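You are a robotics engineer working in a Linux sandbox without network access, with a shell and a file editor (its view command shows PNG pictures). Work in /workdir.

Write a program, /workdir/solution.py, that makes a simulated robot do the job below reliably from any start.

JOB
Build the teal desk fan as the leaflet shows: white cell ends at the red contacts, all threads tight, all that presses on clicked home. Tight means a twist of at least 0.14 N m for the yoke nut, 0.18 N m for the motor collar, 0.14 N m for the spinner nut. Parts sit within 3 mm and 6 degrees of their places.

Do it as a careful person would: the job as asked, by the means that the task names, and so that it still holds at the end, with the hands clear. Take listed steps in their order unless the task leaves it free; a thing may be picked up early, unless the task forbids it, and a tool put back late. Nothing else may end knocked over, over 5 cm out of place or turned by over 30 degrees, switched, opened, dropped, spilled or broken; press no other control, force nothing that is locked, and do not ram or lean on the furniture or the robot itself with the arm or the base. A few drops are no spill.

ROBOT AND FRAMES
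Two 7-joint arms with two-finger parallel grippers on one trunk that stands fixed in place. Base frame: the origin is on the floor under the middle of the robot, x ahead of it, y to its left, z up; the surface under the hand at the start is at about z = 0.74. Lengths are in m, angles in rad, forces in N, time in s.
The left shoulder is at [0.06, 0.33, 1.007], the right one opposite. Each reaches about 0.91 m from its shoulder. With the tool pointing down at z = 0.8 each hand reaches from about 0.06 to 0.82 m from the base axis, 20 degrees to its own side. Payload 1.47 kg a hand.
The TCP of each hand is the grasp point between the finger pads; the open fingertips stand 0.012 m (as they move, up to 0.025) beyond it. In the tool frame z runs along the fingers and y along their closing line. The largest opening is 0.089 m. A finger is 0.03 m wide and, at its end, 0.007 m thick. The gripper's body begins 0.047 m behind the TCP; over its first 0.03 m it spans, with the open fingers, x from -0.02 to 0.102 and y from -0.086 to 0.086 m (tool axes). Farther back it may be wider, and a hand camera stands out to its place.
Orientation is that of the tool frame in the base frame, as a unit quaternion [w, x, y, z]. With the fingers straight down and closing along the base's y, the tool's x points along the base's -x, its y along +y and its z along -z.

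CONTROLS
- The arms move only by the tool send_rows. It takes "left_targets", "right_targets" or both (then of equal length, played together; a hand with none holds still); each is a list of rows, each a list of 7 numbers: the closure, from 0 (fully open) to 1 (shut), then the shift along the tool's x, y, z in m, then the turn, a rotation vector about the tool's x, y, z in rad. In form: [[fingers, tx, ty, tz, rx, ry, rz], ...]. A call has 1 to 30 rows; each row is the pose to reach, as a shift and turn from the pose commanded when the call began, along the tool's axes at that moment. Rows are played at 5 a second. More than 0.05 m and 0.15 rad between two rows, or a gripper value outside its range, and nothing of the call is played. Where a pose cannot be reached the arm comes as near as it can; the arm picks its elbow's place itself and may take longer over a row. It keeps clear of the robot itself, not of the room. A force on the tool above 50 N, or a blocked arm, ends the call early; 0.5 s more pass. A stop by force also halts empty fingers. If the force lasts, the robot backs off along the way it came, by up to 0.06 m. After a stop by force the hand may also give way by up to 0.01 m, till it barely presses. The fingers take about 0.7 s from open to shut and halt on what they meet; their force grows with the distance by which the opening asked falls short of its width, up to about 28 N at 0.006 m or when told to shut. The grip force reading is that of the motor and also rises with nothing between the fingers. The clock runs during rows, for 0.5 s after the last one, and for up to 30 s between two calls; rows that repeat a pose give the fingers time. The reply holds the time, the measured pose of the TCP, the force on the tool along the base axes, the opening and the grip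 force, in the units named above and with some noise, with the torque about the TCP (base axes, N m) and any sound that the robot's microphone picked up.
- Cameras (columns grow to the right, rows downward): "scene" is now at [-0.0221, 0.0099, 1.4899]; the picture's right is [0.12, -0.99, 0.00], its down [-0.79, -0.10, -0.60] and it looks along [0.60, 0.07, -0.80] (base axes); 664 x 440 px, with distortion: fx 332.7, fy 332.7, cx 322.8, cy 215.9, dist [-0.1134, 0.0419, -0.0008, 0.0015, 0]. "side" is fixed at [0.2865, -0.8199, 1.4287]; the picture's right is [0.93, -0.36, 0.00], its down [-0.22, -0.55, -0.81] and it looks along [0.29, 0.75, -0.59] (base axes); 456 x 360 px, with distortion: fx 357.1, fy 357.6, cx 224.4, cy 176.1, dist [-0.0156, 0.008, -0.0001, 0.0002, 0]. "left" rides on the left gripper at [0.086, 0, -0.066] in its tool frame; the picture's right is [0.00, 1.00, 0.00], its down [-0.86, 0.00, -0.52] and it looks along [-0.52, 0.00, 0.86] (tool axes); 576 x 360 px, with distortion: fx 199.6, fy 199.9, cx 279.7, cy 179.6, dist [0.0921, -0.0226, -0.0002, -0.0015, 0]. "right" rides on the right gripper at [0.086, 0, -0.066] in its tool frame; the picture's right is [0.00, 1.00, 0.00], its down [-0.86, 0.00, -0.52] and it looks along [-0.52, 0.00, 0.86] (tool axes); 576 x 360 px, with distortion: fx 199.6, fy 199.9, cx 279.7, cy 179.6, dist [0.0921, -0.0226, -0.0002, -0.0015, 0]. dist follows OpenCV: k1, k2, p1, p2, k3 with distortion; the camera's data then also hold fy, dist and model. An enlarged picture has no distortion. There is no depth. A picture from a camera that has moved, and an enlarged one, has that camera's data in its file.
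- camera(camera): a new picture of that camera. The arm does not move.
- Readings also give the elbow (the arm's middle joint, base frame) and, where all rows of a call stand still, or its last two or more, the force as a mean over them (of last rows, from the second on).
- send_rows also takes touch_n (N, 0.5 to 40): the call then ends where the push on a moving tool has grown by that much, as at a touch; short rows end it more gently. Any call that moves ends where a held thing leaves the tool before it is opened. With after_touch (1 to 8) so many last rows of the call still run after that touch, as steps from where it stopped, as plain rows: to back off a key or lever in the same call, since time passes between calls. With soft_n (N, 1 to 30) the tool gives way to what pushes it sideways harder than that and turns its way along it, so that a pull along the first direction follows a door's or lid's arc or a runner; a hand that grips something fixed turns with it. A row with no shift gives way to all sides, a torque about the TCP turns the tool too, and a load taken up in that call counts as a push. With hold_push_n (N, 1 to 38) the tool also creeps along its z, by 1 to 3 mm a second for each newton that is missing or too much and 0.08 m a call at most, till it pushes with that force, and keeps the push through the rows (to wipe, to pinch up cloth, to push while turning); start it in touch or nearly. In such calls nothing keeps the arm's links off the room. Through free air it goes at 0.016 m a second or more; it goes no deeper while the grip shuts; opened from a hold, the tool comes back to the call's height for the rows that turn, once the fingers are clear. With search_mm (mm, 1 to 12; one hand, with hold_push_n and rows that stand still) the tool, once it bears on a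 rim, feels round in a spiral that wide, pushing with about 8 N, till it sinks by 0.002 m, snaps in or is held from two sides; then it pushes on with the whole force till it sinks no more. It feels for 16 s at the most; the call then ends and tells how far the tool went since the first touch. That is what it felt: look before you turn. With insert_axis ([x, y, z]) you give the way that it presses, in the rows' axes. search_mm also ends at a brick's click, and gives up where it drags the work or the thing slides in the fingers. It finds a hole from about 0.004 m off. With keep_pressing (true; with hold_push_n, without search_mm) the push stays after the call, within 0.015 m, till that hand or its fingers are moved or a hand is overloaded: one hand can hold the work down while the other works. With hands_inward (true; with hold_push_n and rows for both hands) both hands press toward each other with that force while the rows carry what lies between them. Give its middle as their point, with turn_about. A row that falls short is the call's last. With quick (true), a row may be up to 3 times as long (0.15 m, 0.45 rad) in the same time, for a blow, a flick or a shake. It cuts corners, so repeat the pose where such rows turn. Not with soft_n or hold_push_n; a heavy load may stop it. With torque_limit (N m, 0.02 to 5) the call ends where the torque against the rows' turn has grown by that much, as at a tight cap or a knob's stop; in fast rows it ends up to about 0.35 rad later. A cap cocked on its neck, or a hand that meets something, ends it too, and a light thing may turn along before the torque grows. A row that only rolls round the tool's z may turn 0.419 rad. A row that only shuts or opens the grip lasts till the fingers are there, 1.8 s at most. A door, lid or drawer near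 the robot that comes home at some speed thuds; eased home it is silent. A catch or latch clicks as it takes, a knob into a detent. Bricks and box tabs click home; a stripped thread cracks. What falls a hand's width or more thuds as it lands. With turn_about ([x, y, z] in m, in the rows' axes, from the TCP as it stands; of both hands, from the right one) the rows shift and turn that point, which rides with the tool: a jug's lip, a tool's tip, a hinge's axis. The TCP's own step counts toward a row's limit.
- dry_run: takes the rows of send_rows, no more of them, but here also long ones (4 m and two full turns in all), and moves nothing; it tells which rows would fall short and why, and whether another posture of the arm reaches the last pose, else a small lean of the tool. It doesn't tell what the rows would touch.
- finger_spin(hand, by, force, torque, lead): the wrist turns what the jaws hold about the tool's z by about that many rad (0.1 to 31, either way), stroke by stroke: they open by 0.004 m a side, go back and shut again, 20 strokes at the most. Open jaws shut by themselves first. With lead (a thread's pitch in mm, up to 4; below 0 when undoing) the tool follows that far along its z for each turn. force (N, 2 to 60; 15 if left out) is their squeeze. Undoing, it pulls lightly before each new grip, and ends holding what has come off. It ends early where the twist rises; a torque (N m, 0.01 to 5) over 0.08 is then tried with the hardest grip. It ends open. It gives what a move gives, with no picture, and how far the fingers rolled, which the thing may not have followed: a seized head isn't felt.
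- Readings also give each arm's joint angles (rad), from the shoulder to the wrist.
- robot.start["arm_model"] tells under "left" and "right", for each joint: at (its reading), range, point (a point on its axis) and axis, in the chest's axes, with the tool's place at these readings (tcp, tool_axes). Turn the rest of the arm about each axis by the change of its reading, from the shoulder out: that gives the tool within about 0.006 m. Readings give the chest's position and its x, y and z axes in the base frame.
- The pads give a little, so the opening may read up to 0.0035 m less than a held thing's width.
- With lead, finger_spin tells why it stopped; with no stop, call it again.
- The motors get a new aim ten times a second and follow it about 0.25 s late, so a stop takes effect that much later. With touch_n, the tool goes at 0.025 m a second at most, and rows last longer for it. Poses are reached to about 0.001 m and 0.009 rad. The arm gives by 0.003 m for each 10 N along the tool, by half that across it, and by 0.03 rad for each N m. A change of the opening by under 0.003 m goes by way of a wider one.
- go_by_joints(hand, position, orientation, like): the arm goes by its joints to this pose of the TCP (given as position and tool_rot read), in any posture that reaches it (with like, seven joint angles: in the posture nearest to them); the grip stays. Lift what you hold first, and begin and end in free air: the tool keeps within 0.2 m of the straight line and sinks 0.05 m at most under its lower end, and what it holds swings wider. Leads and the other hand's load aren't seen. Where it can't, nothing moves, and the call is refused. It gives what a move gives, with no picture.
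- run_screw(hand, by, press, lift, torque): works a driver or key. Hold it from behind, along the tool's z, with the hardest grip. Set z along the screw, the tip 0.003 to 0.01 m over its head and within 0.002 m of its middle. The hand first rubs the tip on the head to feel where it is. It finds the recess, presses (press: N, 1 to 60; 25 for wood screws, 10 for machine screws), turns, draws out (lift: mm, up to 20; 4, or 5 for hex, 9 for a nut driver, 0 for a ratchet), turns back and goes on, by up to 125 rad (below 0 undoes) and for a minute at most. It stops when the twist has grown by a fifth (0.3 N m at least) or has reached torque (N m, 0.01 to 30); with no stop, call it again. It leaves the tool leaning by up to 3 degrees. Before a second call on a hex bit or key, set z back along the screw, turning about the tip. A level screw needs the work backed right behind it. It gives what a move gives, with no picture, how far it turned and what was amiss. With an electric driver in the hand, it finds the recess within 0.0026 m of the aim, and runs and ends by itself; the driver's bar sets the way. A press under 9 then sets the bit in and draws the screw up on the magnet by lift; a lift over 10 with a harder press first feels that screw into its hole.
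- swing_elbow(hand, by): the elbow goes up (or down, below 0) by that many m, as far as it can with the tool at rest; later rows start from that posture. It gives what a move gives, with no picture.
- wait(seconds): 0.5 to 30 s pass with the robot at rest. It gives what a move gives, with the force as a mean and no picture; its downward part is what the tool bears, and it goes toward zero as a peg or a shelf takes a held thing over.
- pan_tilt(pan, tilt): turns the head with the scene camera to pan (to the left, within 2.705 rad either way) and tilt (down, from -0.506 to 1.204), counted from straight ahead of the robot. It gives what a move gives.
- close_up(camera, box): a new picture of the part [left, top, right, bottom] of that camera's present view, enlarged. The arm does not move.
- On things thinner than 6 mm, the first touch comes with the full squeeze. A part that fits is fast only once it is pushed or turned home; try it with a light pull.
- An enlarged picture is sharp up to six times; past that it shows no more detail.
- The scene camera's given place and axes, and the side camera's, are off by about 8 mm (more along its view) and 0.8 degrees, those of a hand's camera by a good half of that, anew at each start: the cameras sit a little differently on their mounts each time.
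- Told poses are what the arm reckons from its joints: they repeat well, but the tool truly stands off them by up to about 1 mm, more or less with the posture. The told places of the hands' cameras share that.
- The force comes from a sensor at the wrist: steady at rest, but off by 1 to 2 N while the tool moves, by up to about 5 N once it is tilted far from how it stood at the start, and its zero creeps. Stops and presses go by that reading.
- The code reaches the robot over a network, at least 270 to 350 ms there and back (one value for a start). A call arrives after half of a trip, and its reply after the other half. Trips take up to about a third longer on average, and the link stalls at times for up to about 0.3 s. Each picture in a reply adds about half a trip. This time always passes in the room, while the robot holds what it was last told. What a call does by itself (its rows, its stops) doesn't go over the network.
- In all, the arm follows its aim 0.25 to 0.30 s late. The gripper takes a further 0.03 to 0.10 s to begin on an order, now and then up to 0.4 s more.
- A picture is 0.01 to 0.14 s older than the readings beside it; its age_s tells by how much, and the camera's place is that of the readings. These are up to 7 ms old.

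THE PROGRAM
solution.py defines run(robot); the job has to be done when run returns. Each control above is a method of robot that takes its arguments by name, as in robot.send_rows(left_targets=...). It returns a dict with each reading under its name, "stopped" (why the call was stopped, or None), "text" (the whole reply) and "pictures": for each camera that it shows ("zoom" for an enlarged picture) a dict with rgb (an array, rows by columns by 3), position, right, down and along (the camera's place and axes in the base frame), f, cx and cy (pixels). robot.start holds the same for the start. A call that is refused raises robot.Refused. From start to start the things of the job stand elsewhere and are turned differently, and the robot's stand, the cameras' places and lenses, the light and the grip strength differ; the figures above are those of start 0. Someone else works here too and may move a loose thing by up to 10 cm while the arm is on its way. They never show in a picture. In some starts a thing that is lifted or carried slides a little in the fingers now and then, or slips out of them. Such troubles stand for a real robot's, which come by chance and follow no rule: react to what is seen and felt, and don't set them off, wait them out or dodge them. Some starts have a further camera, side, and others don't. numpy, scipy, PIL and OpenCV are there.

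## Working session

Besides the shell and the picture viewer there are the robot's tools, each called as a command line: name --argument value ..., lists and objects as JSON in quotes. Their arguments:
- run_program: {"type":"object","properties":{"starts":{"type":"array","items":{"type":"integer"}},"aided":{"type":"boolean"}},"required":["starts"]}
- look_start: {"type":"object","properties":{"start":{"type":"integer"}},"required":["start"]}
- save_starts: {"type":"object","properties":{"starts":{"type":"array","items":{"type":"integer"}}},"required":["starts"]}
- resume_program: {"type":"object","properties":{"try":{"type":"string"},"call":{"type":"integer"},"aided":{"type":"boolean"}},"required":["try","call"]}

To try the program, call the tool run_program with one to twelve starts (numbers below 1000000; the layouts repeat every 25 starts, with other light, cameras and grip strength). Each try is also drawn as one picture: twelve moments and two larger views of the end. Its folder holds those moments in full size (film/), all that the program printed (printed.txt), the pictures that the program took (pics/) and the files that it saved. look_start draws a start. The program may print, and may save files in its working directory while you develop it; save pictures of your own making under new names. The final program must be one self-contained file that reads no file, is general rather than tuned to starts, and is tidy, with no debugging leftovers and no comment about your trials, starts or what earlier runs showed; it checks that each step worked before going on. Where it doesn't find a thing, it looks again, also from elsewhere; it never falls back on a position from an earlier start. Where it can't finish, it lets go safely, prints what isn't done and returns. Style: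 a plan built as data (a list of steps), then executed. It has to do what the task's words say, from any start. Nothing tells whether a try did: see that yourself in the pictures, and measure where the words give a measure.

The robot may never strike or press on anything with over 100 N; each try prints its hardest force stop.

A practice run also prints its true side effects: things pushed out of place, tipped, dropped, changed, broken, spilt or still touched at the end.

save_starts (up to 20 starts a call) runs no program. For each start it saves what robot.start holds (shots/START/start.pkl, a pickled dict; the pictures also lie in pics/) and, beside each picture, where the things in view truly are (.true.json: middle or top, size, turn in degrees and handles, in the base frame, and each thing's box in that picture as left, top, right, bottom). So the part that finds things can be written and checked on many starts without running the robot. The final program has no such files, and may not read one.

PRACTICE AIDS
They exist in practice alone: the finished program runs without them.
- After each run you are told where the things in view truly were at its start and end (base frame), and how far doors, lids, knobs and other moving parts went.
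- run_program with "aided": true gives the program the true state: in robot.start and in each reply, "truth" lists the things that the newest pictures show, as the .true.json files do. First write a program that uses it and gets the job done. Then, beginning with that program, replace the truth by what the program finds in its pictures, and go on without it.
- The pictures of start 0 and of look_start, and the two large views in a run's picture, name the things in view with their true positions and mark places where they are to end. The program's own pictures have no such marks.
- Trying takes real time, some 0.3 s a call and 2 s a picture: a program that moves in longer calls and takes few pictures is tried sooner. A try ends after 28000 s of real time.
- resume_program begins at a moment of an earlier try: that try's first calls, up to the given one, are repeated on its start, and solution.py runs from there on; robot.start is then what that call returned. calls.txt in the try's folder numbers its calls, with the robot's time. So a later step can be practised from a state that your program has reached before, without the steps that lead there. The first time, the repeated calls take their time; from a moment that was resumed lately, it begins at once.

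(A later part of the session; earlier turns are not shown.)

```bash
cd /workdir; ls; wc -l src/*.py; cat src/arm.py
```

```text
dev
pics
runs
shots
solution.py
src
src_0148
src_0320
src_0515
src_0815
src_0910
start0
v
   242 src/arm.py
   421 src/builder.py
   303 src/detect.py
   285 src/eyes.py
   103 src/geom.py
   152 src/grips.py
   454 src/handler.py
   147 src/parts.py
   200 src/picture.py
   210 src/shape.py
   162 src/world.py
  2679 total


# --------------------------------------------------------------------------
# The arms: kinematics, the hand's bulk, moves and cameras
# --------------------------------------------------------------------------

OPEN = 0.0889
DOWN = np.diag([1.0, -1.0, -1.0, 1.0])
UPPER_ARM, FOREARM, WRIST = (0.0525, 0.293), (-0.0775, 0.3425), (-0.076, 0.2469)
STRETCH = 0.6465
ROLL_LIMIT = 2.9


class Trouble(Exception):
    """Something did not go as planned; the step is looked at afresh."""


def fingertip(gap):
    """How far the fingertips stand beyond the TCP."""
    return math.sqrt(0.055 ** 2 - (0.035465 - (OPEN - min(gap, OPEN)) / 2) ** 2) - 0.030039


def tool_down(x, y, z, yaw=0.0, lean=0.0):
    """A tool pose with the camera on the side of yaw, and the fingers leaning that way."""
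    return flat(x, y, z, yaw) @ pose(rotvec=(0, -lean, 0)) @ DOWN


def heading_of(T):
    """The side on which a tool's camera is."""
    return math.atan2(T[0, 1], -T[1, 1])


def lean_of(T):
    return math.atan2(T[2, 0], -T[2, 2])


def backed(T, distance):
    return T @ pose((0, 0, -distance))


@functools.lru_cache(maxsize=None)
def hand_boxes(gap):
    """Lowest and highest corners of boxes that hold the half of the hand on the tool's +y side."""
    pad, tip = gap / 2 / MM, fingertip(gap) / MM
    fingers = [(-15.5, pad, tip - deep, 15.5, pad + thick, tip - shallow)
               for shallow, deep, thick in ((0, 6, 8), (6, 14, 11), (14, 26, 16), (26, 40, 23), (40, 75, 36))]
    body = [(-20, 0, -80, 20, pad + 41, -47), (-40, 0, -160, 40, 60, -77), (-62, 0, -125, 0, 24, -74),
            (60, 0, -95, 106, 26, -47), (0, 0, -160, 112, 28, -80), (-48, 0, -260, 48, 48, -150)]
    return np.array(fingers + body).reshape(-1, 2, 3) * MM


def hand_corners(T, gap):
    corners = np.array([box[pick, [0, 1, 2]] for box in hand_boxes(round(gap, 3))
                        for pick in itertools.product((0, 1), repeat=3)])
    return apply(T, np.vstack([corners, corners * [1, -1, 1]]))


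def box_distance(boxes, points):
    """For each point its distance from the nearest box; below 0 inside."""
    x, y, z = (np.maximum(boxes[:, 0, k, None] - points[:, k], points[:, k] - boxes[:, 1, k, None]) for k in range(3))
    outside = np.sqrt(sum(np.maximum(beyond, 0) ** 2 for beyond in (x, y, z)))
    return (outside + np.minimum(np.maximum(np.maximum(x, y), z), 0)).min(0)


@functools.lru_cache(maxsize=None)
def fingers_shape(gap):
    """The fingers as the hand's camera sees them."""
    return Shape(360, *(Solid(oblong(32, (high[1] - low[1]) / MM, 0, k * (high[1] + low[1]) / 2 / MM),
                              low[2] / MM, high[2] / MM) for low, high in hand_boxes(gap)[:5] for k in BOTH))


class Camera:
    """One of the robot's cameras, with what has been learnt about how it sits."""

    def __init__(self, robot, name):
        self.robot, self.name = robot, name
        self.lens = robot.start["pictures"][name]
        self.cast = colour_cast(self.lens["rgb"])
        self.place = Picture(self.lens).told
        self.correction = np.eye(4)
        self.size = np.array(self.lens["rgb"].shape[1::-1])

    def box(self, points):
        """The part of the present view that holds the points."""
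        local = apply(inv(self.place @ self.correction), points)
        xy = np.clip(local[:, :2] / np.maximum(local[:, 2:], 0.01), -1.5, 1.5)
        square = np.sum(xy ** 2, 1, keepdims=True)
        k1, k2 = self.lens.get("dist", (0, 0))[:2]
        pixels = self.lens["f"] * xy * (1 + k1 * square + k2 * square ** 2) + [self.lens["cx"], self.lens["cy"]]
        half = np.clip(np.ptp(np.clip(pixels, 0, self.size), axis=0) / 2, self.size / 12, self.size / 2)
        middle = np.clip((np.clip(pixels, 0, self.size).min(0) + np.clip(pixels, 0, self.size).max(0)) / 2,
                         half, self.size - half)
        return [int(x) for x in (*(middle - half), *(middle + half))]

    def enlarge(self, points=None):
        box = [0, 0, *map(int, self.size)] if points is None else self.box(points)
        return self.robot.close_up(camera=self.name, box=box)["pictures"]["zoom"]

    def photo(self, points=None):
        picture = Picture(self.enlarge(points), self.correction, self.cast)
        self.place = picture.told
        return picture


class Arm:
    """An arm that is kept with its elbow up, and what its hand holds."""

    def __init__(self, robot, side):
        self.robot, self.side = robot, side
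        self.sign = 1 if side == "left" else -1
        self.shoulder = np.array([0.06, 0.33 * self.sign, 1.007])
        self.rest = tool_down(0.27, 0.33 * self.sign, 1.22)
        self.camera = Camera(robot, side)
        self.mount, self.sounds = np.eye(4), []
        place = self.camera.place
        self.note(robot.start)
        self.mount = inv(self.pose) @ place
        self.aim, self.closure = self.pose, 0.0
        self.calibrated = False
        self.held, self.hold, self.width = None, None, 0.0
        self.free_force, self.free_torque = self.force, self.torque

    def tare(self):
        """Notes what the wrist reads in free air, and starts to listen afresh."""
        self.free_force, self.free_torque, self.sounds = self.force, self.torque, []

    @property
    def push(self):
        """How hard the tool presses down."""
        return self.force[2] - self.free_force[2]

    @property
    def twist(self):
        """How hard the tool twists clockwise, seen from above."""
        return self.torque[2] - self.free_torque[2]

    @property
    def clicked(self):
        return self.sounds[-1:] == ["snap"]

    @property
    def eased(self):
        """The aim that takes the push off the tool."""
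        return raised(self.aim, (self.pose - self.aim)[2, 3])

    def solve(self, T):
        """The joint angles for a tool pose, or None if it is out of comfortable reach."""
        upper, fore = math.hypot(*UPPER_ARM), math.hypot(*FOREARM)
        z, tcp = T[:3, 2], T[:3, 3] - self.shoulder
        front = np.cross(z, np.cross(UP, tcp))
        forward = front = front / norm(front)
        for _ in range(12):
            wrist = tcp - WRIST[1] * z + WRIST[0] * forward
            span = min(norm(wrist), STRETCH)
            if not 0.16 < norm(wrist) < STRETCH + 0.03 or norm(wrist[:2]) < 0.07:
                return None
            azimuth, lean = math.atan2(wrist[1], wrist[0]), math.atan2(norm(wrist[:2]), wrist[2])
            q2 = lean - math.acos((upper ** 2 + span ** 2 - fore ** 2) / (2 * upper * span)) - math.atan2(*UPPER_ARM)
            q24 = lean + math.acos((fore ** 2 + span ** 2 - upper ** 2) / (2 * fore * span)) - math.atan2(*FOREARM)
            along = np.array([math.cos(azimuth) * math.sin(q24), math.sin(azimuth) * math.sin(q24), math.cos(q24)])
            before, forward = forward, along - (along @ z) * z + 1e-3 * math.copysign(1, along @ front) * front
            forward = forward / math.copysign(norm(forward), forward @ front)
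            if norm(forward - before) < 2e-3:
                break
        else:
            return None
        hinge, across = np.cross(forward, z), np.array([-math.sin(azimuth), math.cos(azimuth), 0])
        q5 = math.atan2(np.cross(across, hinge) @ along, across @ hinge)
        q6 = math.atan2(along @ forward, along @ z)
        q7 = math.atan2(-T[:3, 1] @ forward, T[:3, 0] @ forward)
        if span == STRETCH or abs(q7) > ROLL_LIMIT or q24 - q2 > 3.1 or q6 < -1.5 or abs(q2) > 1.9:
            return None
        return np.array([azimuth, q2, 0, q24 - q2, q5, q6, q7]) * [-self.sign, 1, 1, 1, -self.sign, 1, -self.sign]

    def links(self, joints):
        """The tool pose for joint angles, and the places of the elbow and the wrist."""
        rolls = [flat(yaw=-self.sign * angle) for angle in joints[::2]]
        bends = [pose(rotvec=(0, angle, 0)) for angle in joints[1::2]]
        upper, fore, hand = (pose((ahead, 0, up)) for ahead, up in (UPPER_ARM, FOREARM, WRIST))
        elbow = pose(self.shoulder) @ rolls[0] @ bends[0] @ rolls[1] @ upper
        wrist = elbow @ bends[1] @ fore
        return wrist @ rolls[2] @ bends[2] @ hand @ rolls[3] @ flat(yaw=math.pi), elbow[:3, 3], wrist[:3, 3]

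    def note(self, reply):
        w, *xyz = reply[self.side + "_tool_rot"]
        self.pose = pose(reply[self.side + "_position"], Rotation.from_quat([*xyz, w]).as_rotvec())
        self.camera.place = self.pose @ self.mount
        self.gap = reply[self.side + "_finger_gap"]
        self.force = np.array(reply[self.side + "_wrist_force"])
        self.torque = np.array(reply[self.side + "_wrist_torque"])
        self.joints = np.array(reply[self.side + "_joint angles"])
        for line in reply.get("text", "").splitlines():
            if line.startswith("heard"):
                self.sounds += re.findall("snap|pop|crack", line)
        return reply

    def follow(self, *legs, step=0.045, roll=0.4, **options):
        """Moves in straight lines. A leg is a tool pose, or an opening of the fingers."""
        rows, last = [], np.zeros(6)
        for leg in legs:
            if np.isscalar(leg):
                self.closure = float(np.clip(1 - leg / OPEN, 0, 1))
                rows.append([self.closure, *last])
                continue
            goal = twist(inv(self.aim) @ leg)
            turn = roll if norm((goal - last)[:5]) < 1e-6 else min(roll, 0.14)
            count = math.ceil(max(norm((goal - last)[:3]) / step, norm((goal - last)[3:]) / turn, 1) - 1e-6)
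            rows += [[self.closure, *(last + (goal - last) * (k + 1) / count)] for k in range(count)]
            last = goal
        rows = np.array(rows, float)
        reply = self.note(self.robot.send_rows(**{self.side + "_targets": rows.tolist()}, **options))
        reached = twist(inv(self.aim) @ self.pose)
        if reply["stopped"]:
            way = np.linspace(np.vstack([np.zeros(6), rows[:-1, 1:]]), rows[:, 1:], 50).reshape(-1, 6)
            last = way[np.argmin(np.linalg.norm((way - reached) * (1, 1, 1, 0.05, 0.05, 0.05), axis=1))]
        self.aim = self.aim @ nudge(last)
        return reply

    def swing(self, T, joints=None, halvings=4):
        """Goes to a tool pose by the joints. A way that the robot declines is halved, and at last gone in rows."""
        x, y, z, w = Rotation.from_matrix(T[:3, :3]).as_quat()
        joints = self.solve(T) if joints is None else joints
        try:
            reply = self.note(self.robot.go_by_joints(
                hand=self.side, position=T[:3, 3].tolist(), orientation=[float(v) for v in (w, x, y, z)],
                like=joints.tolist()))
        except self.robot.Refused as refusal:
            trace("REFUSED", self.joints, joints, refusal)
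            if not halvings or np.abs(joints - self.joints).max() < 0.3:
                return self.follow(T)
            halfway = (self.joints + joints) / 2
            reply = self.swing(self.links(halfway)[0], halfway, halvings - 1)
            return reply if reply["stopped"] else self.swing(T, joints, halvings - 1)
        trace("SWUNG", joints, self.joints)
        self.aim = self.pose if reply["stopped"] else T
        return reply

    def photo(self, points=None):
        picture = self.camera.photo(points)
        self.pose = picture.told @ inv(self.mount)
        picture.screen(fingers_shape(round(self.gap + 2 * MM, 3)), self.pose)
        return picture
```

```bash
cd /workdir; cat src/handler.py
```

```text
# --------------------------------------------------------------------------
# Handling: getting about, picking up, setting down
# --------------------------------------------------------------------------

SIDES = (0.0, 0.9, -0.9)


class Handler:
    def __init__(self, robot):
        self.world = World()
        self.eyes = Eyes(robot, self.world)
        self.arms = [Arm(robot, "left"), Arm(robot, "right")]
        self.site = np.array([0.41, 0.0, TABLE_Z])
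        self.failed = []

    # Getting about

    @staticmethod
    def lifted(arm, T, level):
        """The pose raised to a level, and drawn in or straightened as far as the arm needs."""
        T = raised(T, max(0.0, level - T[2, 3]))
        inward, upright = (arm.shoulder - T[:3, 3]) * (1, 1, 0), rotvec(inv(T) @ tool_down(0, 0, 0, heading_of(T)))
        ways = (way for k in range(20) for way in (shifted(T, inward * 0.02 * k), T @ pose(rotvec=upright * 0.05 * k)))
        return next((way for way in ways if arm.solve(way) is not None), None)

    def passable(self, arm, start, end, need):
        """Whether the way by the joints from start to end keeps clear of everything."""
        load, but = ((arm.held.shape, arm.hold), [arm.held]) if arm.held else (None, [])
        first, last = (self.world.room(arm, arm.links(q)[0], arm.gap, but, load, q) for q in (start, end))
        count = int(max(np.abs(end - start)[:6].max() / 0.035, abs(end[6] - start[6]) / 0.15)) + 2
        for q in np.linspace(start, end, count + 1)[1:-1]:
            for thing, distance in self.world.room(arm, arm.links(q)[0], arm.gap, but, load, q).items():
                if distance < max(0, min(need, first.get(thing, FAR) - 1.5 * MM, last.get(thing, FAR) - 1.5 * MM)):
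                    return False
        return True

    def route(self, arm, goal, need):
        """Stops on a clear way to a goal that lie above its ends, as low as will do."""
        for level in (0, 0.83, 0.86, 0.89, 0.92, 0.95, 0.98, 1.02, 1.06, 1.12, 1.2):
            up, over = (self.lifted(arm, T, level) if level > T[2, 3] + 0.01 else None for T in (arm.pose, goal))
            for stops in ([over], [up], [up, over]) if level else ([],):
                if any(T is None or self.room_now(arm, T) < need for T in stops):
                    continue
                joints = [arm.joints] + [arm.solve(T) for T in stops + [goal]]
                if all(self.passable(arm, a, b, need) for a, b in zip(joints, joints[1:])):
                    return stops + [goal]
        return None

    def way_out(self, arm, start, joints, need=8 * MM):
        """Stops, found by steps at random, that lead from start to where the arm can swing to its rest."""
        chance, ways, rest = np.random.default_rng(0), [([], start, joints)], arm.solve(arm.rest)
        if self.passable(arm, joints, rest, need):
            return []
        for _ in range(300):
            way, T, joints = ways[int(len(ways) * chance.random() ** 2)]
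            size = chance.uniform(0.02, 0.12)
            stop = shifted(backed(T, size * chance.random()), size * (UP + chance.normal(size=3)) / 2)
            stop = stop @ pose(rotvec=1.5 * size * chance.normal(size=3))
            there = arm.solve(stop)
            if self.room_now(arm, stop) > max(0, min(need, self.room_now(arm, T))) and self.passable(arm, joints, there, need):
                if self.passable(arm, there, rest, need):
                    return way + [stop]
                ways.append((way + [stop], stop, there))
        if start is arm.pose:
            arm.follow(raised(arm.aim, 0.04), touch_n=10)
        raise Trouble(f"the {arm.side} arm has no clear way")

    def room_now(self, arm, T, gap=None):
        load, but = ((arm.held.shape, arm.hold), [arm.held]) if arm.held else (None, [])
        return self.world.least_room(arm, T, gap or arm.gap, but, load)

    def draw_clear(self, arm):
        """Lifts a hand straight up from between things."""
        heights = np.arange(0, 0.14, 0.015)
        height = next((h for h in heights if self.room_now(arm, raised(arm.aim, h)) > 8 * MM), 0)
        if height:
            self.check(arm, arm.follow(raised(arm.aim, height)))

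    def open_up(self, arm):
        """Opens an empty hand fully if there is room."""
        if not arm.held and arm.closure and self.room_now(arm, arm.pose, OPEN) > 8 * MM:
            arm.follow(OPEN)

    def travel(self, arm, goal):
        """Brings a hand to a pose in free air by a clear way, with the other arm out of its way."""
        for other in self.arms:
            if other is not arm and goal is not arm.rest:
                self.park(other)
        if arm.solve(goal) is None:
            raise Trouble(f"the {arm.side} arm cannot reach its next place")
        self.draw_clear(arm)
        stops = self.route(arm, goal, 0.02) or self.route(arm, goal, 0.008)
        if not stops:
            stops = self.way_out(arm, arm.pose, arm.joints) + [arm.rest]
            stops += [] if goal is arm.rest else self.way_out(arm, goal, arm.solve(goal))[::-1] + [goal]
        for T in stops:
            self.check(arm, arm.swing(T))
        self.open_up(arm)

    def park(self, arm):
        if norm(arm.pose[:3, 3] - arm.rest[:3, 3]) > 0.02:
            self.travel(arm, arm.rest)

    def park_both(self):
        for arm in self.arms:
            self.park(arm)

    @staticmethod
    def check_hold(arm, reply):
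        """Raises Trouble if the part has left the hand."""
        if arm.held and (arm.gap < arm.width - 4.5 * MM or "left the tool" in str(reply["stopped"])):
            part, arm.held = arm.held, None
            part.lose(arm.pose[:3, 3])
            raise Trouble(f"the {part.name} has slipped out of the fingers")

    def check(self, arm, reply):
        """Raises Trouble if the part has left the hand or a move was cut short."""
        self.check_hold(arm, reply)
        if reply["stopped"]:
            raise Trouble(f"the {arm.side} arm was stopped: {reply['stopped']}")

    # The hand cameras

    def calibrate(self, arm, part):
        pictures = []
        self.park(next(other for other in self.arms if other is not arm))
        toward = math.atan2(*(part.middle - arm.shoulder)[1::-1])
        for roll, ahead, aside in ((-2.4, 0.05, 0.0), (-0.8, 0.02, 0.05), (0.8, 0.07, -0.05), (2.4, 0.03, 0.0)):
            T = tool_down(*part.middle[:2], TABLE_Z + 0.14, toward + roll * arm.sign) @ pose((ahead - 0.05, aside, 0))
            views = (self.lifted(arm, T, TABLE_Z + height) for height in (0.14, 0.17, 0.2))
            T = next((T for T in views if T is not None and self.world.least_room(arm, T, OPEN) > 0.015), None)
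            if T is not None:
                self.travel(arm, T)
                pictures.append(arm.photo(bounds(part.shape, part.pose, part.doubt + 0.015)))
        self.eyes.calibrate(arm, part, pictures)
        self.eyes.glance(arm.photo(), self.world.seen_from_afar())

    # Picking up

    def reachable(self, parts, grasps):
        """Those of grasps(arm, part) that an arm can reach, whatever stands in their way, unless they failed twice."""
        for arm, part in itertools.product(self.arms, parts):
            for grasp in grasps(arm, part) if arm.sign * part.middle[1] > -0.14 and arm.calibrated else ():
                joints = arm.solve(grasp.tool)
                lookout = None if joints is None else arm.solve(grasp.lookout)
                if lookout is not None and abs(joints[6] - lookout[6]) < 1 and grasp.width + grasp.slack < OPEN:
                    grasp.cost += 0.1 * joints[6] ** 2 + 0.3 * abs(joints[4]) + 5 * max(0, 0.8 - joints[3])
                    failures = sum(grasp.resembles(other) for other in self.failed)
                    grasp.cost += 2 * norm(grasp.tool[:2, 3] - arm.shoulder[:2]) + 4 * failures
                    if failures < 2:
                        yield grasp

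    def hindrances(self, grasp):
        """What is in the way of a grasp; sets how far the fingers open for it, and adds the cost of a tight fit."""
        arm, part, movable = grasp.arm, grasp.part, set(self.world.loose()) - {grasp.part}
        for spare, need, cost in ((8, 2, 0.0), (4, 2, 0.5), (2.2, 2, 1.5), (1.5, -0.5, 6.0)):
            grasp.gap, least = min(OPEN, grasp.width + grasp.slack + 2 * spare * MM), {}
            stops = [(backed(grasp.tool, back), grasp.gap) for back in (0, 0.025, 0.05)]
            for stop in stops + [(grasp.lookout, OPEN), (raised(grasp.tool, 0.02), grasp.width, [part])]:
                for thing, distance in self.world.room(arm, *stop).items():
                    if thing in self.world.kit(part):
                        distance += thing.doubt + 2 * MM
                    if thing or distance < 2 * MM:
                        least[thing] = min(least.get(thing, FAR), distance if thing else -FAR)
                blocking = {thing for thing, distance in least.items() if distance < need * MM}
                if not blocking <= movable:
                    break
            if not blocking:
                grasp.cost += cost + 1.5 * ramp(min([FAR] + [least[thing] for thing in least if thing is not part]), 0.015, 0)
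                break
        return blocking

    def best_grasp(self, grasps):
        best = None
        for grasp in sorted(grasps, key=lambda grasp: grasp.cost):
            if best and grasp.cost >= best.cost:
                break
            if not self.hindrances(grasp) and (not best or grasp.cost < best.cost):
                best = grasp
        return best

    def look_at(self, arm, part):
        """Measures a loose part from where the hand is."""
        picture = arm.photo(bounds(part.shape, part.pose, part.doubt + 0.035))
        if not part.fallen:
            radius = 1.5 * part.doubt + 8 * MM
            sight = self.eyes.spot(part, picture, radius)
            if (part.unsure or sight.score < LIKELY) and not part.aslant:
                sight = self.eyes.spot(part, picture, radius + 8 * MM, any_way=True)
            if sight.score < LIKELY and sight.agreement * sight.share < 0.65:
                part.dismiss()
                raise Trouble(f"the {part.name} is not where it was seen")
            self.eyes.settle(part, sight.pose)
            part.aslant = part.shape is CELL and self.world.on_rack(part.pose)
        self.eyes.glance(picture, self.world.seen_from_afar())
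        if part.aslant:
            here = arm.aim
            aside = max((here @ pose((0, 0.05 * k, -0.01)) for k in BOTH), key=lambda T: self.world.least_room(arm, T, OPEN))
            self.check(arm, arm.follow(aside))
            sight = self.eyes.triangulate(part, [picture, arm.photo(bounds(part.shape, part.pose, 0.02))])
            self.check(arm, arm.follow(here))
            part.pose, part.doubt = sight.pose, 0.0
            if part.fallen and sight.score + sight.agreement < CONVINCING - 0.25:
                part.dismiss()
                raise Trouble(f"the {part.name} does not lie as it seemed to")

    def pick(self, options):
        """Picks a part up by the best of the grasps that options() gives, as seen from close by."""
        grasp = self.best_grasp(options())
        for _ in range(4):
            if grasp is None:
                return None
            arm, part, lookout = grasp.arm, grasp.part, grasp.lookout
            self.failed.append(grasp)
            self.travel(arm, lookout)
            self.look_at(arm, part)
            self.failed.pop()
            grasps = list(options())
            for other in grasps:
                turn = norm(rotvec(inv(lookout) @ other.tool))
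                other.near = other.arm is arm and other.part is part and turn < 0.5 and norm((other.lookout - lookout)[:3, 3]) < 0.04
                other.cost += turn if other.near else 3
            grasp = self.best_grasp(grasps)
            if grasp and grasp.near:
                self.failed.append(grasp)
                self.take(grasp)
                self.failed.pop()
                self.check(arm, arm.follow(raised(arm.aim, 0.025)))
                return arm
        return None

    def last_look(self, grasp):
        """Draws back and raises Trouble unless the part lies between the fingers as it is thought to."""
        arm, part = grasp.arm, grasp.part
        picture = arm.photo(bounds(part.shape, part.pose, 0.015))
        view = self.eyes.among_others(part, picture)
        sight = fit(part.shape, [view], part.pose, on_level(part.shape, 2 * MM, 0.02, part.pose), 2 * MM)
        trace("last look", part.name, sight.agreement, sight.share, sight.values * 1000, sight, view, part.shape)
        same = sight.agreement > 0.3
        if part.unsure and not part.aslant:
            other = self.eyes.spot(part, picture, 0.01, any_way=True)
            alike = other.pose[:3, 2] @ part.pose[:3, 2]
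            if other.score > LIKELY and (abs(alike) if part.shape is WEIGHT else alike) < 0.9:
                part.pose, same = other.pose, False
        if not same:
            arm.follow(grasp.lookout, OPEN)
            part.doubt = 0.03
            raise Trouble(f"the {part.name} is no longer under the hand as it seemed to be")

    def take(self, grasp):
        """Brings the fingers down round a part and shuts them."""
        arm, part = grasp.arm, grasp.part
        stopped = arm.follow(grasp.gap, backed(grasp.tool, grasp.depth + 8 * MM), touch_n=7)["stopped"]
        if not stopped:
            self.last_look(grasp)
            stopped = arm.follow(grasp.tool, touch_n=7)["stopped"] or arm.follow(0.0)["stopped"]
        trace("shut", part.name, arm.gap * 1000, grasp.width * 1000, arm.force, stopped)
        if stopped or not -4 * MM < arm.gap - grasp.width < grasp.slack + 1.5 * MM:
            arm.follow(grasp.gap, grasp.lookout, OPEN)
            part.doubt, part.unsure = 0.01, True
            raise Trouble(f"the fingers did not get the {part.name}")
        arm.held, arm.hold, arm.width = part, inv(arm.pose) @ grasp.tool @ grasp.hold, grasp.width
        arm.hold[1, 3] = grasp.hold[1, 3]
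        part.unsure, part.aslant, part.fallen = part.fallen or toppled(part.pose), False, False
        part.cones = part.mistaken = ()

    def feel(self, arm):
        """Looks how the part sits in the fingers: as it was taken, unless it has clearly slid, turned or swung."""
        part, shape = arm.held, arm.held.shape
        picture = arm.photo(bounds(shape, arm.pose @ arm.hold, 12 * MM))
        T, pads = arm.pose @ arm.hold, arm.pose @ pose((0, 0, fingertip(arm.width) - 5 * MM))
        spin, upright = 0.004 * bool(shape.period), flat(*pads[:3, 3], heading_of(pads))
        lower = raised(T, -2.5 * MM)
        sights = [(0.0, fit(shape, [picture], T, (2 * MM, 0.6 * MM, 0.3 * MM, 0.001, 0.003, spin), 2 * MM, pads)),
                  (0.12, fit_widely(shape, picture, lower, (0.3 * MM, 0.6 * MM, 2.5 * MM, 0.001, 0.003, spin), upright)),
                  (0.33, fit_widely(shape, picture, lower, (2 * MM, 0.6 * MM, 2 * MM, 0.002, 0.08, 2 * spin), pads))]
        if shape in HELD_BY_A_ROUND:
            sights.append((0.18, fit_widely(shape, picture, T, (2 * MM, 0.6 * MM, 2 * MM, 0.002, 0.003, 0.05), pads)))
        ratings = [(sight.agreement > AGREED) * (sight.agreement - handicap) for handicap, sight in sights]
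        sight = sights[np.argmax(ratings)][1]
        trace("held", part.name, ("firm", "SUNK", "SWUNG", "TURNED")[np.argmax(ratings)], *(one.agreement for _, one in sights),
              twist(inv(pads) @ sight.pose @ inv(T) @ pads) * 1000, sight, picture, shape)
        if sight.agreement > AGREED:
            arm.hold = inv(arm.pose) @ sight.pose
        if shape is DRUM:
            picture.screen(DRUM, sight.pose)
            spokes = fit_widely(SPOKES, picture, sight.pose, on_level(SPOKES, 0.3 * MM, 0.04), sight.pose)
            trace("spokes", spokes.agreement, math.degrees(spokes.values[5]))
            arm.hold = arm.hold @ flat(yaw=spokes.values[5] * (spokes.agreement > AGREED))

    # Finding what is lost

    def two_views(self, centre, radius, side):
        """Two pictures of a place, from above and a hand's width apart; none if no hand can get there."""
        for arm in sorted((arm for arm in self.arms if arm.calibrated), key=lambda arm: norm(arm.shoulder - centre)):
            toward = math.atan2(*(centre - arm.shoulder)[1::-1])
            for turn, height, lean in itertools.product((side, 0), radius + np.array([0.14, 0.18, 0.22, 0.28]), (0.45, 0.65, 0.9)):
                T = tool_down(*centre, toward + turn, lean)
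                T = shifted(T, -T[:3, :3] @ (arm.mount[:3, 3] + arm.mount[:3, 2] * height))
                first, second = (T @ pose((0, 0.045 * k, 0)) for k in BOTH)
                room = min(self.world.least_room(arm, at, OPEN) for at in (first, T, second))
                if room > 0.015 and self.route(arm, first, 0.008):
                    region = np.vstack([grid(centre + UP * rise, radius + 0.02, radius / 3) for rise in (0, 0.05)])
                    self.travel(arm, first)
                    picture = arm.photo(region)
                    self.check(arm, arm.follow(second))
                    return [picture, arm.photo(region)]
        return []

    def leads(self, part):
        """Where a lost part may be, the likeliest first: each a centre, a radius, a side to look from and a cone."""
        shape, floor = part.shape, self.world.places(0.01, 0.2)
        large = [other.middle for other in self.world.standing([self.world.leaflet]) if other.shape.radius > 0.065]
        near = max(large, key=lambda middle: middle[2], default=self.site) if part.last_seen is None else part.last_seen
        everywhere = np.vstack([floor + UP * shape.middle[2], self.world.nooks(shape, floor, 0.01)])
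        changed = [(cone.within(everywhere), cone) for cone in part.cones]
        changed = sorted((item for item in changed if len(item[0])), key=lambda item: norm((item[0].mean(0) - near)[:2]))
        for side, (places, cone) in itertools.product(SIDES, changed):
            radius = max(norm(np.ptp(places[:, :2], axis=0)) / 2, shape.radius) + 0.015
            yield (places.min(0) + places.max(0)) / 2, radius, side, cone
        self.park_both()
        side, seen = SIDES[part.searches % len(SIDES)], []
        for sight in self.eyes.candidates(part, self.eyes.overview(), self.world.places(1.5 * coarseness(shape)))[:3]:
            trace("candidate", part.name, sight.score, apply(sight.pose, shape.middle), tilt_of(sight.pose))
            if sight.score > 0.5:
                yield apply(sight.pose, shape.middle), 0.03 + shape.radius, side, Cone()
        for places in ([near], large, self.world.places(0.17, 0.17) + (0.07, 0.07, 0)):
            for place in sorted(places, key=lambda place: norm(place - near)):
                if all(norm((place - other)[:2]) > 0.04 for other in seen):
                    seen.append(place)
                    yield np.r_[place[:2], TABLE_Z], 0.12, side, Cone()

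    def find(self, part):
        """Looks for a lost part, from afar and then from close by."""
        if not any(arm.calibrated for arm in self.arms):
            return self.eyes.survey()
        for centre, radius, side, cone in self.leads(part):
            pictures = self.two_views(centre, min(radius, 0.16), side)
            trace("VIEWS", part.name, centre, radius, cone, pictures)
            if pictures:
                self.eyes.glance(pictures[0], [other for other in self.world.loose() if not other.fallen], 0.025)
                if any(look(part, pictures, centre, radius, cone) for look in (self.eyes.on_mat, self.eyes.on_things)):
                    return

    # Setting down

    def let_go(self, arm, T, spare=5 * MM):
        """Opens the fingers a little and draws them off the part, which is left at T."""
        part, arm.held = arm.held, None
        part.pose, part.doubt, part.pixel = T, 0.0, None
        back = fingertip(arm.width) - apply(arm.hold, part.shape.corners)[:, 2].min() + 0.025
        self.check(arm, arm.follow(min(OPEN, max(arm.width, arm.gap) + 2 * spare), backed(arm.aim, back)))
        self.open_up(arm)

    @staticmethod
    def releasing(arm, T):
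        """The tool pose from which the held part comes to rest at T.

        A leaning hand that cannot come low enough leans less, and the part tips the rest of the way by itself.
        """
        shape, upright, ways = arm.held.shape, -np.sign(lean_of(T @ inv(arm.hold))), []
        middle = apply(arm.hold, shape.middle)
        for tip in range(0, 25, 3):
            tool = T @ inv(arm.hold) @ pose(middle, (0, upright * math.radians(tip), 0)) @ pose(-middle)
            tool = raised(tool, lowest(shape, T) - lowest(shape, tool @ arm.hold))
            low = min(hand_corners(tool, gap)[:, 2].min() for gap in (arm.width, min(OPEN, arm.width + 0.01)))
            drop = max(0.0, TABLE_Z + MM - low)
            ways.append((drop + 0.02 * MM * tip ** 2, raised(tool, drop)))
            if not drop:
                break
        return min(ways, key=lambda way: way[0])[1]

    def set_down(self, arm, T):
        """Sets what the hand holds on the bench at T."""
        self.travel(arm, raised(self.releasing(arm, T), 0.025))
        self.feel(arm)
        tool = self.releasing(arm, T)
        if not arm.follow(raised(tool, 0.02), raised(tool, 5 * MM), touch_n=6)["stopped"]:
            arm.follow(raised(tool, -7 * MM), touch_n=3, step=3 * MM)
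        trace("set down", (arm.pose - tool)[:3, 3] * 1000, arm.force)
        part = arm.held
        if (arm.pose - tool)[2, 3] > 4.5 * MM:
            self.world.taken.append(T[:3, 3])
            self.check(arm, arm.follow(raised(tool, 0.04)))
            raise Trouble(f"something lies under the {part.name}")
        self.let_go(arm, T)
        part.unsure |= toppled(T)
        part.doubt = 0.012 if part.unsure else 3 * MM

    def handy(self, part, T):
        """Whether a hand could take the part that is now held again from T, to fit it or to stand it up."""
        part.pose, part.doubt = T, 5 * MM
        grasps = righting_grasps if toppled(T) else functools.partial(named_grasps, grips=FITTING_GRIPS[part.shape])
        return any(not self.hindrances(grasp) for grasp in self.reachable([part], grasps))

    def resting_place(self, arm, rest=None):
        """A free place on the bench for what the hand holds, lying like rest, from which a hand can take it again."""
        part = arm.held
        if rest is None:
            rest = arm.pose @ arm.hold
            rest = rest if toppled(rest) and part.shape is not CELL else np.eye(4)
        rest = grounded(part.shape, rest)
        places = self.world.places(0.02)
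        reach = np.linalg.norm(places[:, :2] - arm.shoulder[:2], axis=1)
        radius = np.linalg.norm(apply(rest, part.shape.corners)[:, :2], axis=1).max()
        free = self.world.free_floor(places, [part]) - radius
        off_site = np.linalg.norm(places - self.site, axis=1) - radius
        cost = np.abs(reach - 0.5) + 4 * np.maximum(0, 0.07 - free) + 3 * np.maximum(0, 0.2 - off_site)
        cost += 0.3 * np.linalg.norm(places - arm.pose[:3, 3], axis=1) + np.maximum(0, -arm.sign * places[:, 1])
        cost += np.maximum(0, np.abs(places[:, 1]) - 0.35)
        usable = (free > 0.02) & (off_site > 0.12) & (reach > 0.33) & (reach < 0.68)
        heading = heading_of(rest @ inv(arm.hold))
        for place in places[usable][np.argsort(cost[usable])][:200:2]:
            toward = math.atan2(*(place - arm.shoulder)[1::-1])
            for turn in (0, 0.5, -0.5, 1.2, -1.2, 2.0, -2.0, 2.7, -2.7):
                T = flat(*place, toward + turn - heading) @ rest
                tool = self.releasing(arm, T)
                rooms = (self.world.room(arm, at, OPEN, [part]) for at in (tool, raised(tool, 0.02), backed(tool, 0.06)))
                clear = all(distance > (0.015 if thing else 0) for room in rooms for thing, distance in room.items())
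                if clear and self.handy(part, T):
                    return T
        raise Trouble(f"there is no free place for the {part.name}")

    def stand_up(self, part):
        """Turns a toppled part back by a quarter turn, if a hand can get at it for that."""
        arm = self.pick(lambda: self.reachable([part], righting_grasps))
        if arm:
            lean = max(RIGHTING_LEANS, key=lambda lean: abs(lean - lean_of(arm.pose)))
            rest = tool_down(0, 0, 0, 0, lean) @ arm.hold
            self.set_down(arm, self.resting_place(arm, rest if toppled(rest) else np.eye(4)))
        return arm

    def fetch(self, part, depth=0):
        """Brings a part that is too far off or hemmed in to a free place, after whatever is in the way."""
        def options(awkward=True):
            return self.reachable([part], functools.partial(fetching_grasps, awkward=awkward))

        arm = self.pick(functools.partial(options, awkward=False))
        if not arm:
            self.park_both()
            self.eyes.check_leaflet()
            arm = self.pick(options)
        if arm:
            return self.set_down(arm, self.resting_place(arm))
        loose = set(self.world.loose()) - {part}
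        blocking = [things for things in map(self.hindrances, sorted(options(), key=lambda grasp: grasp.cost)) if things <= loose]
        if not blocking or depth > 1:
            if part.fallen:
                part.dismiss()
            raise Trouble(f"the {part.name} cannot be reached")
        for other in min(blocking, key=len):
            self.fetch(other, depth + 1)
```

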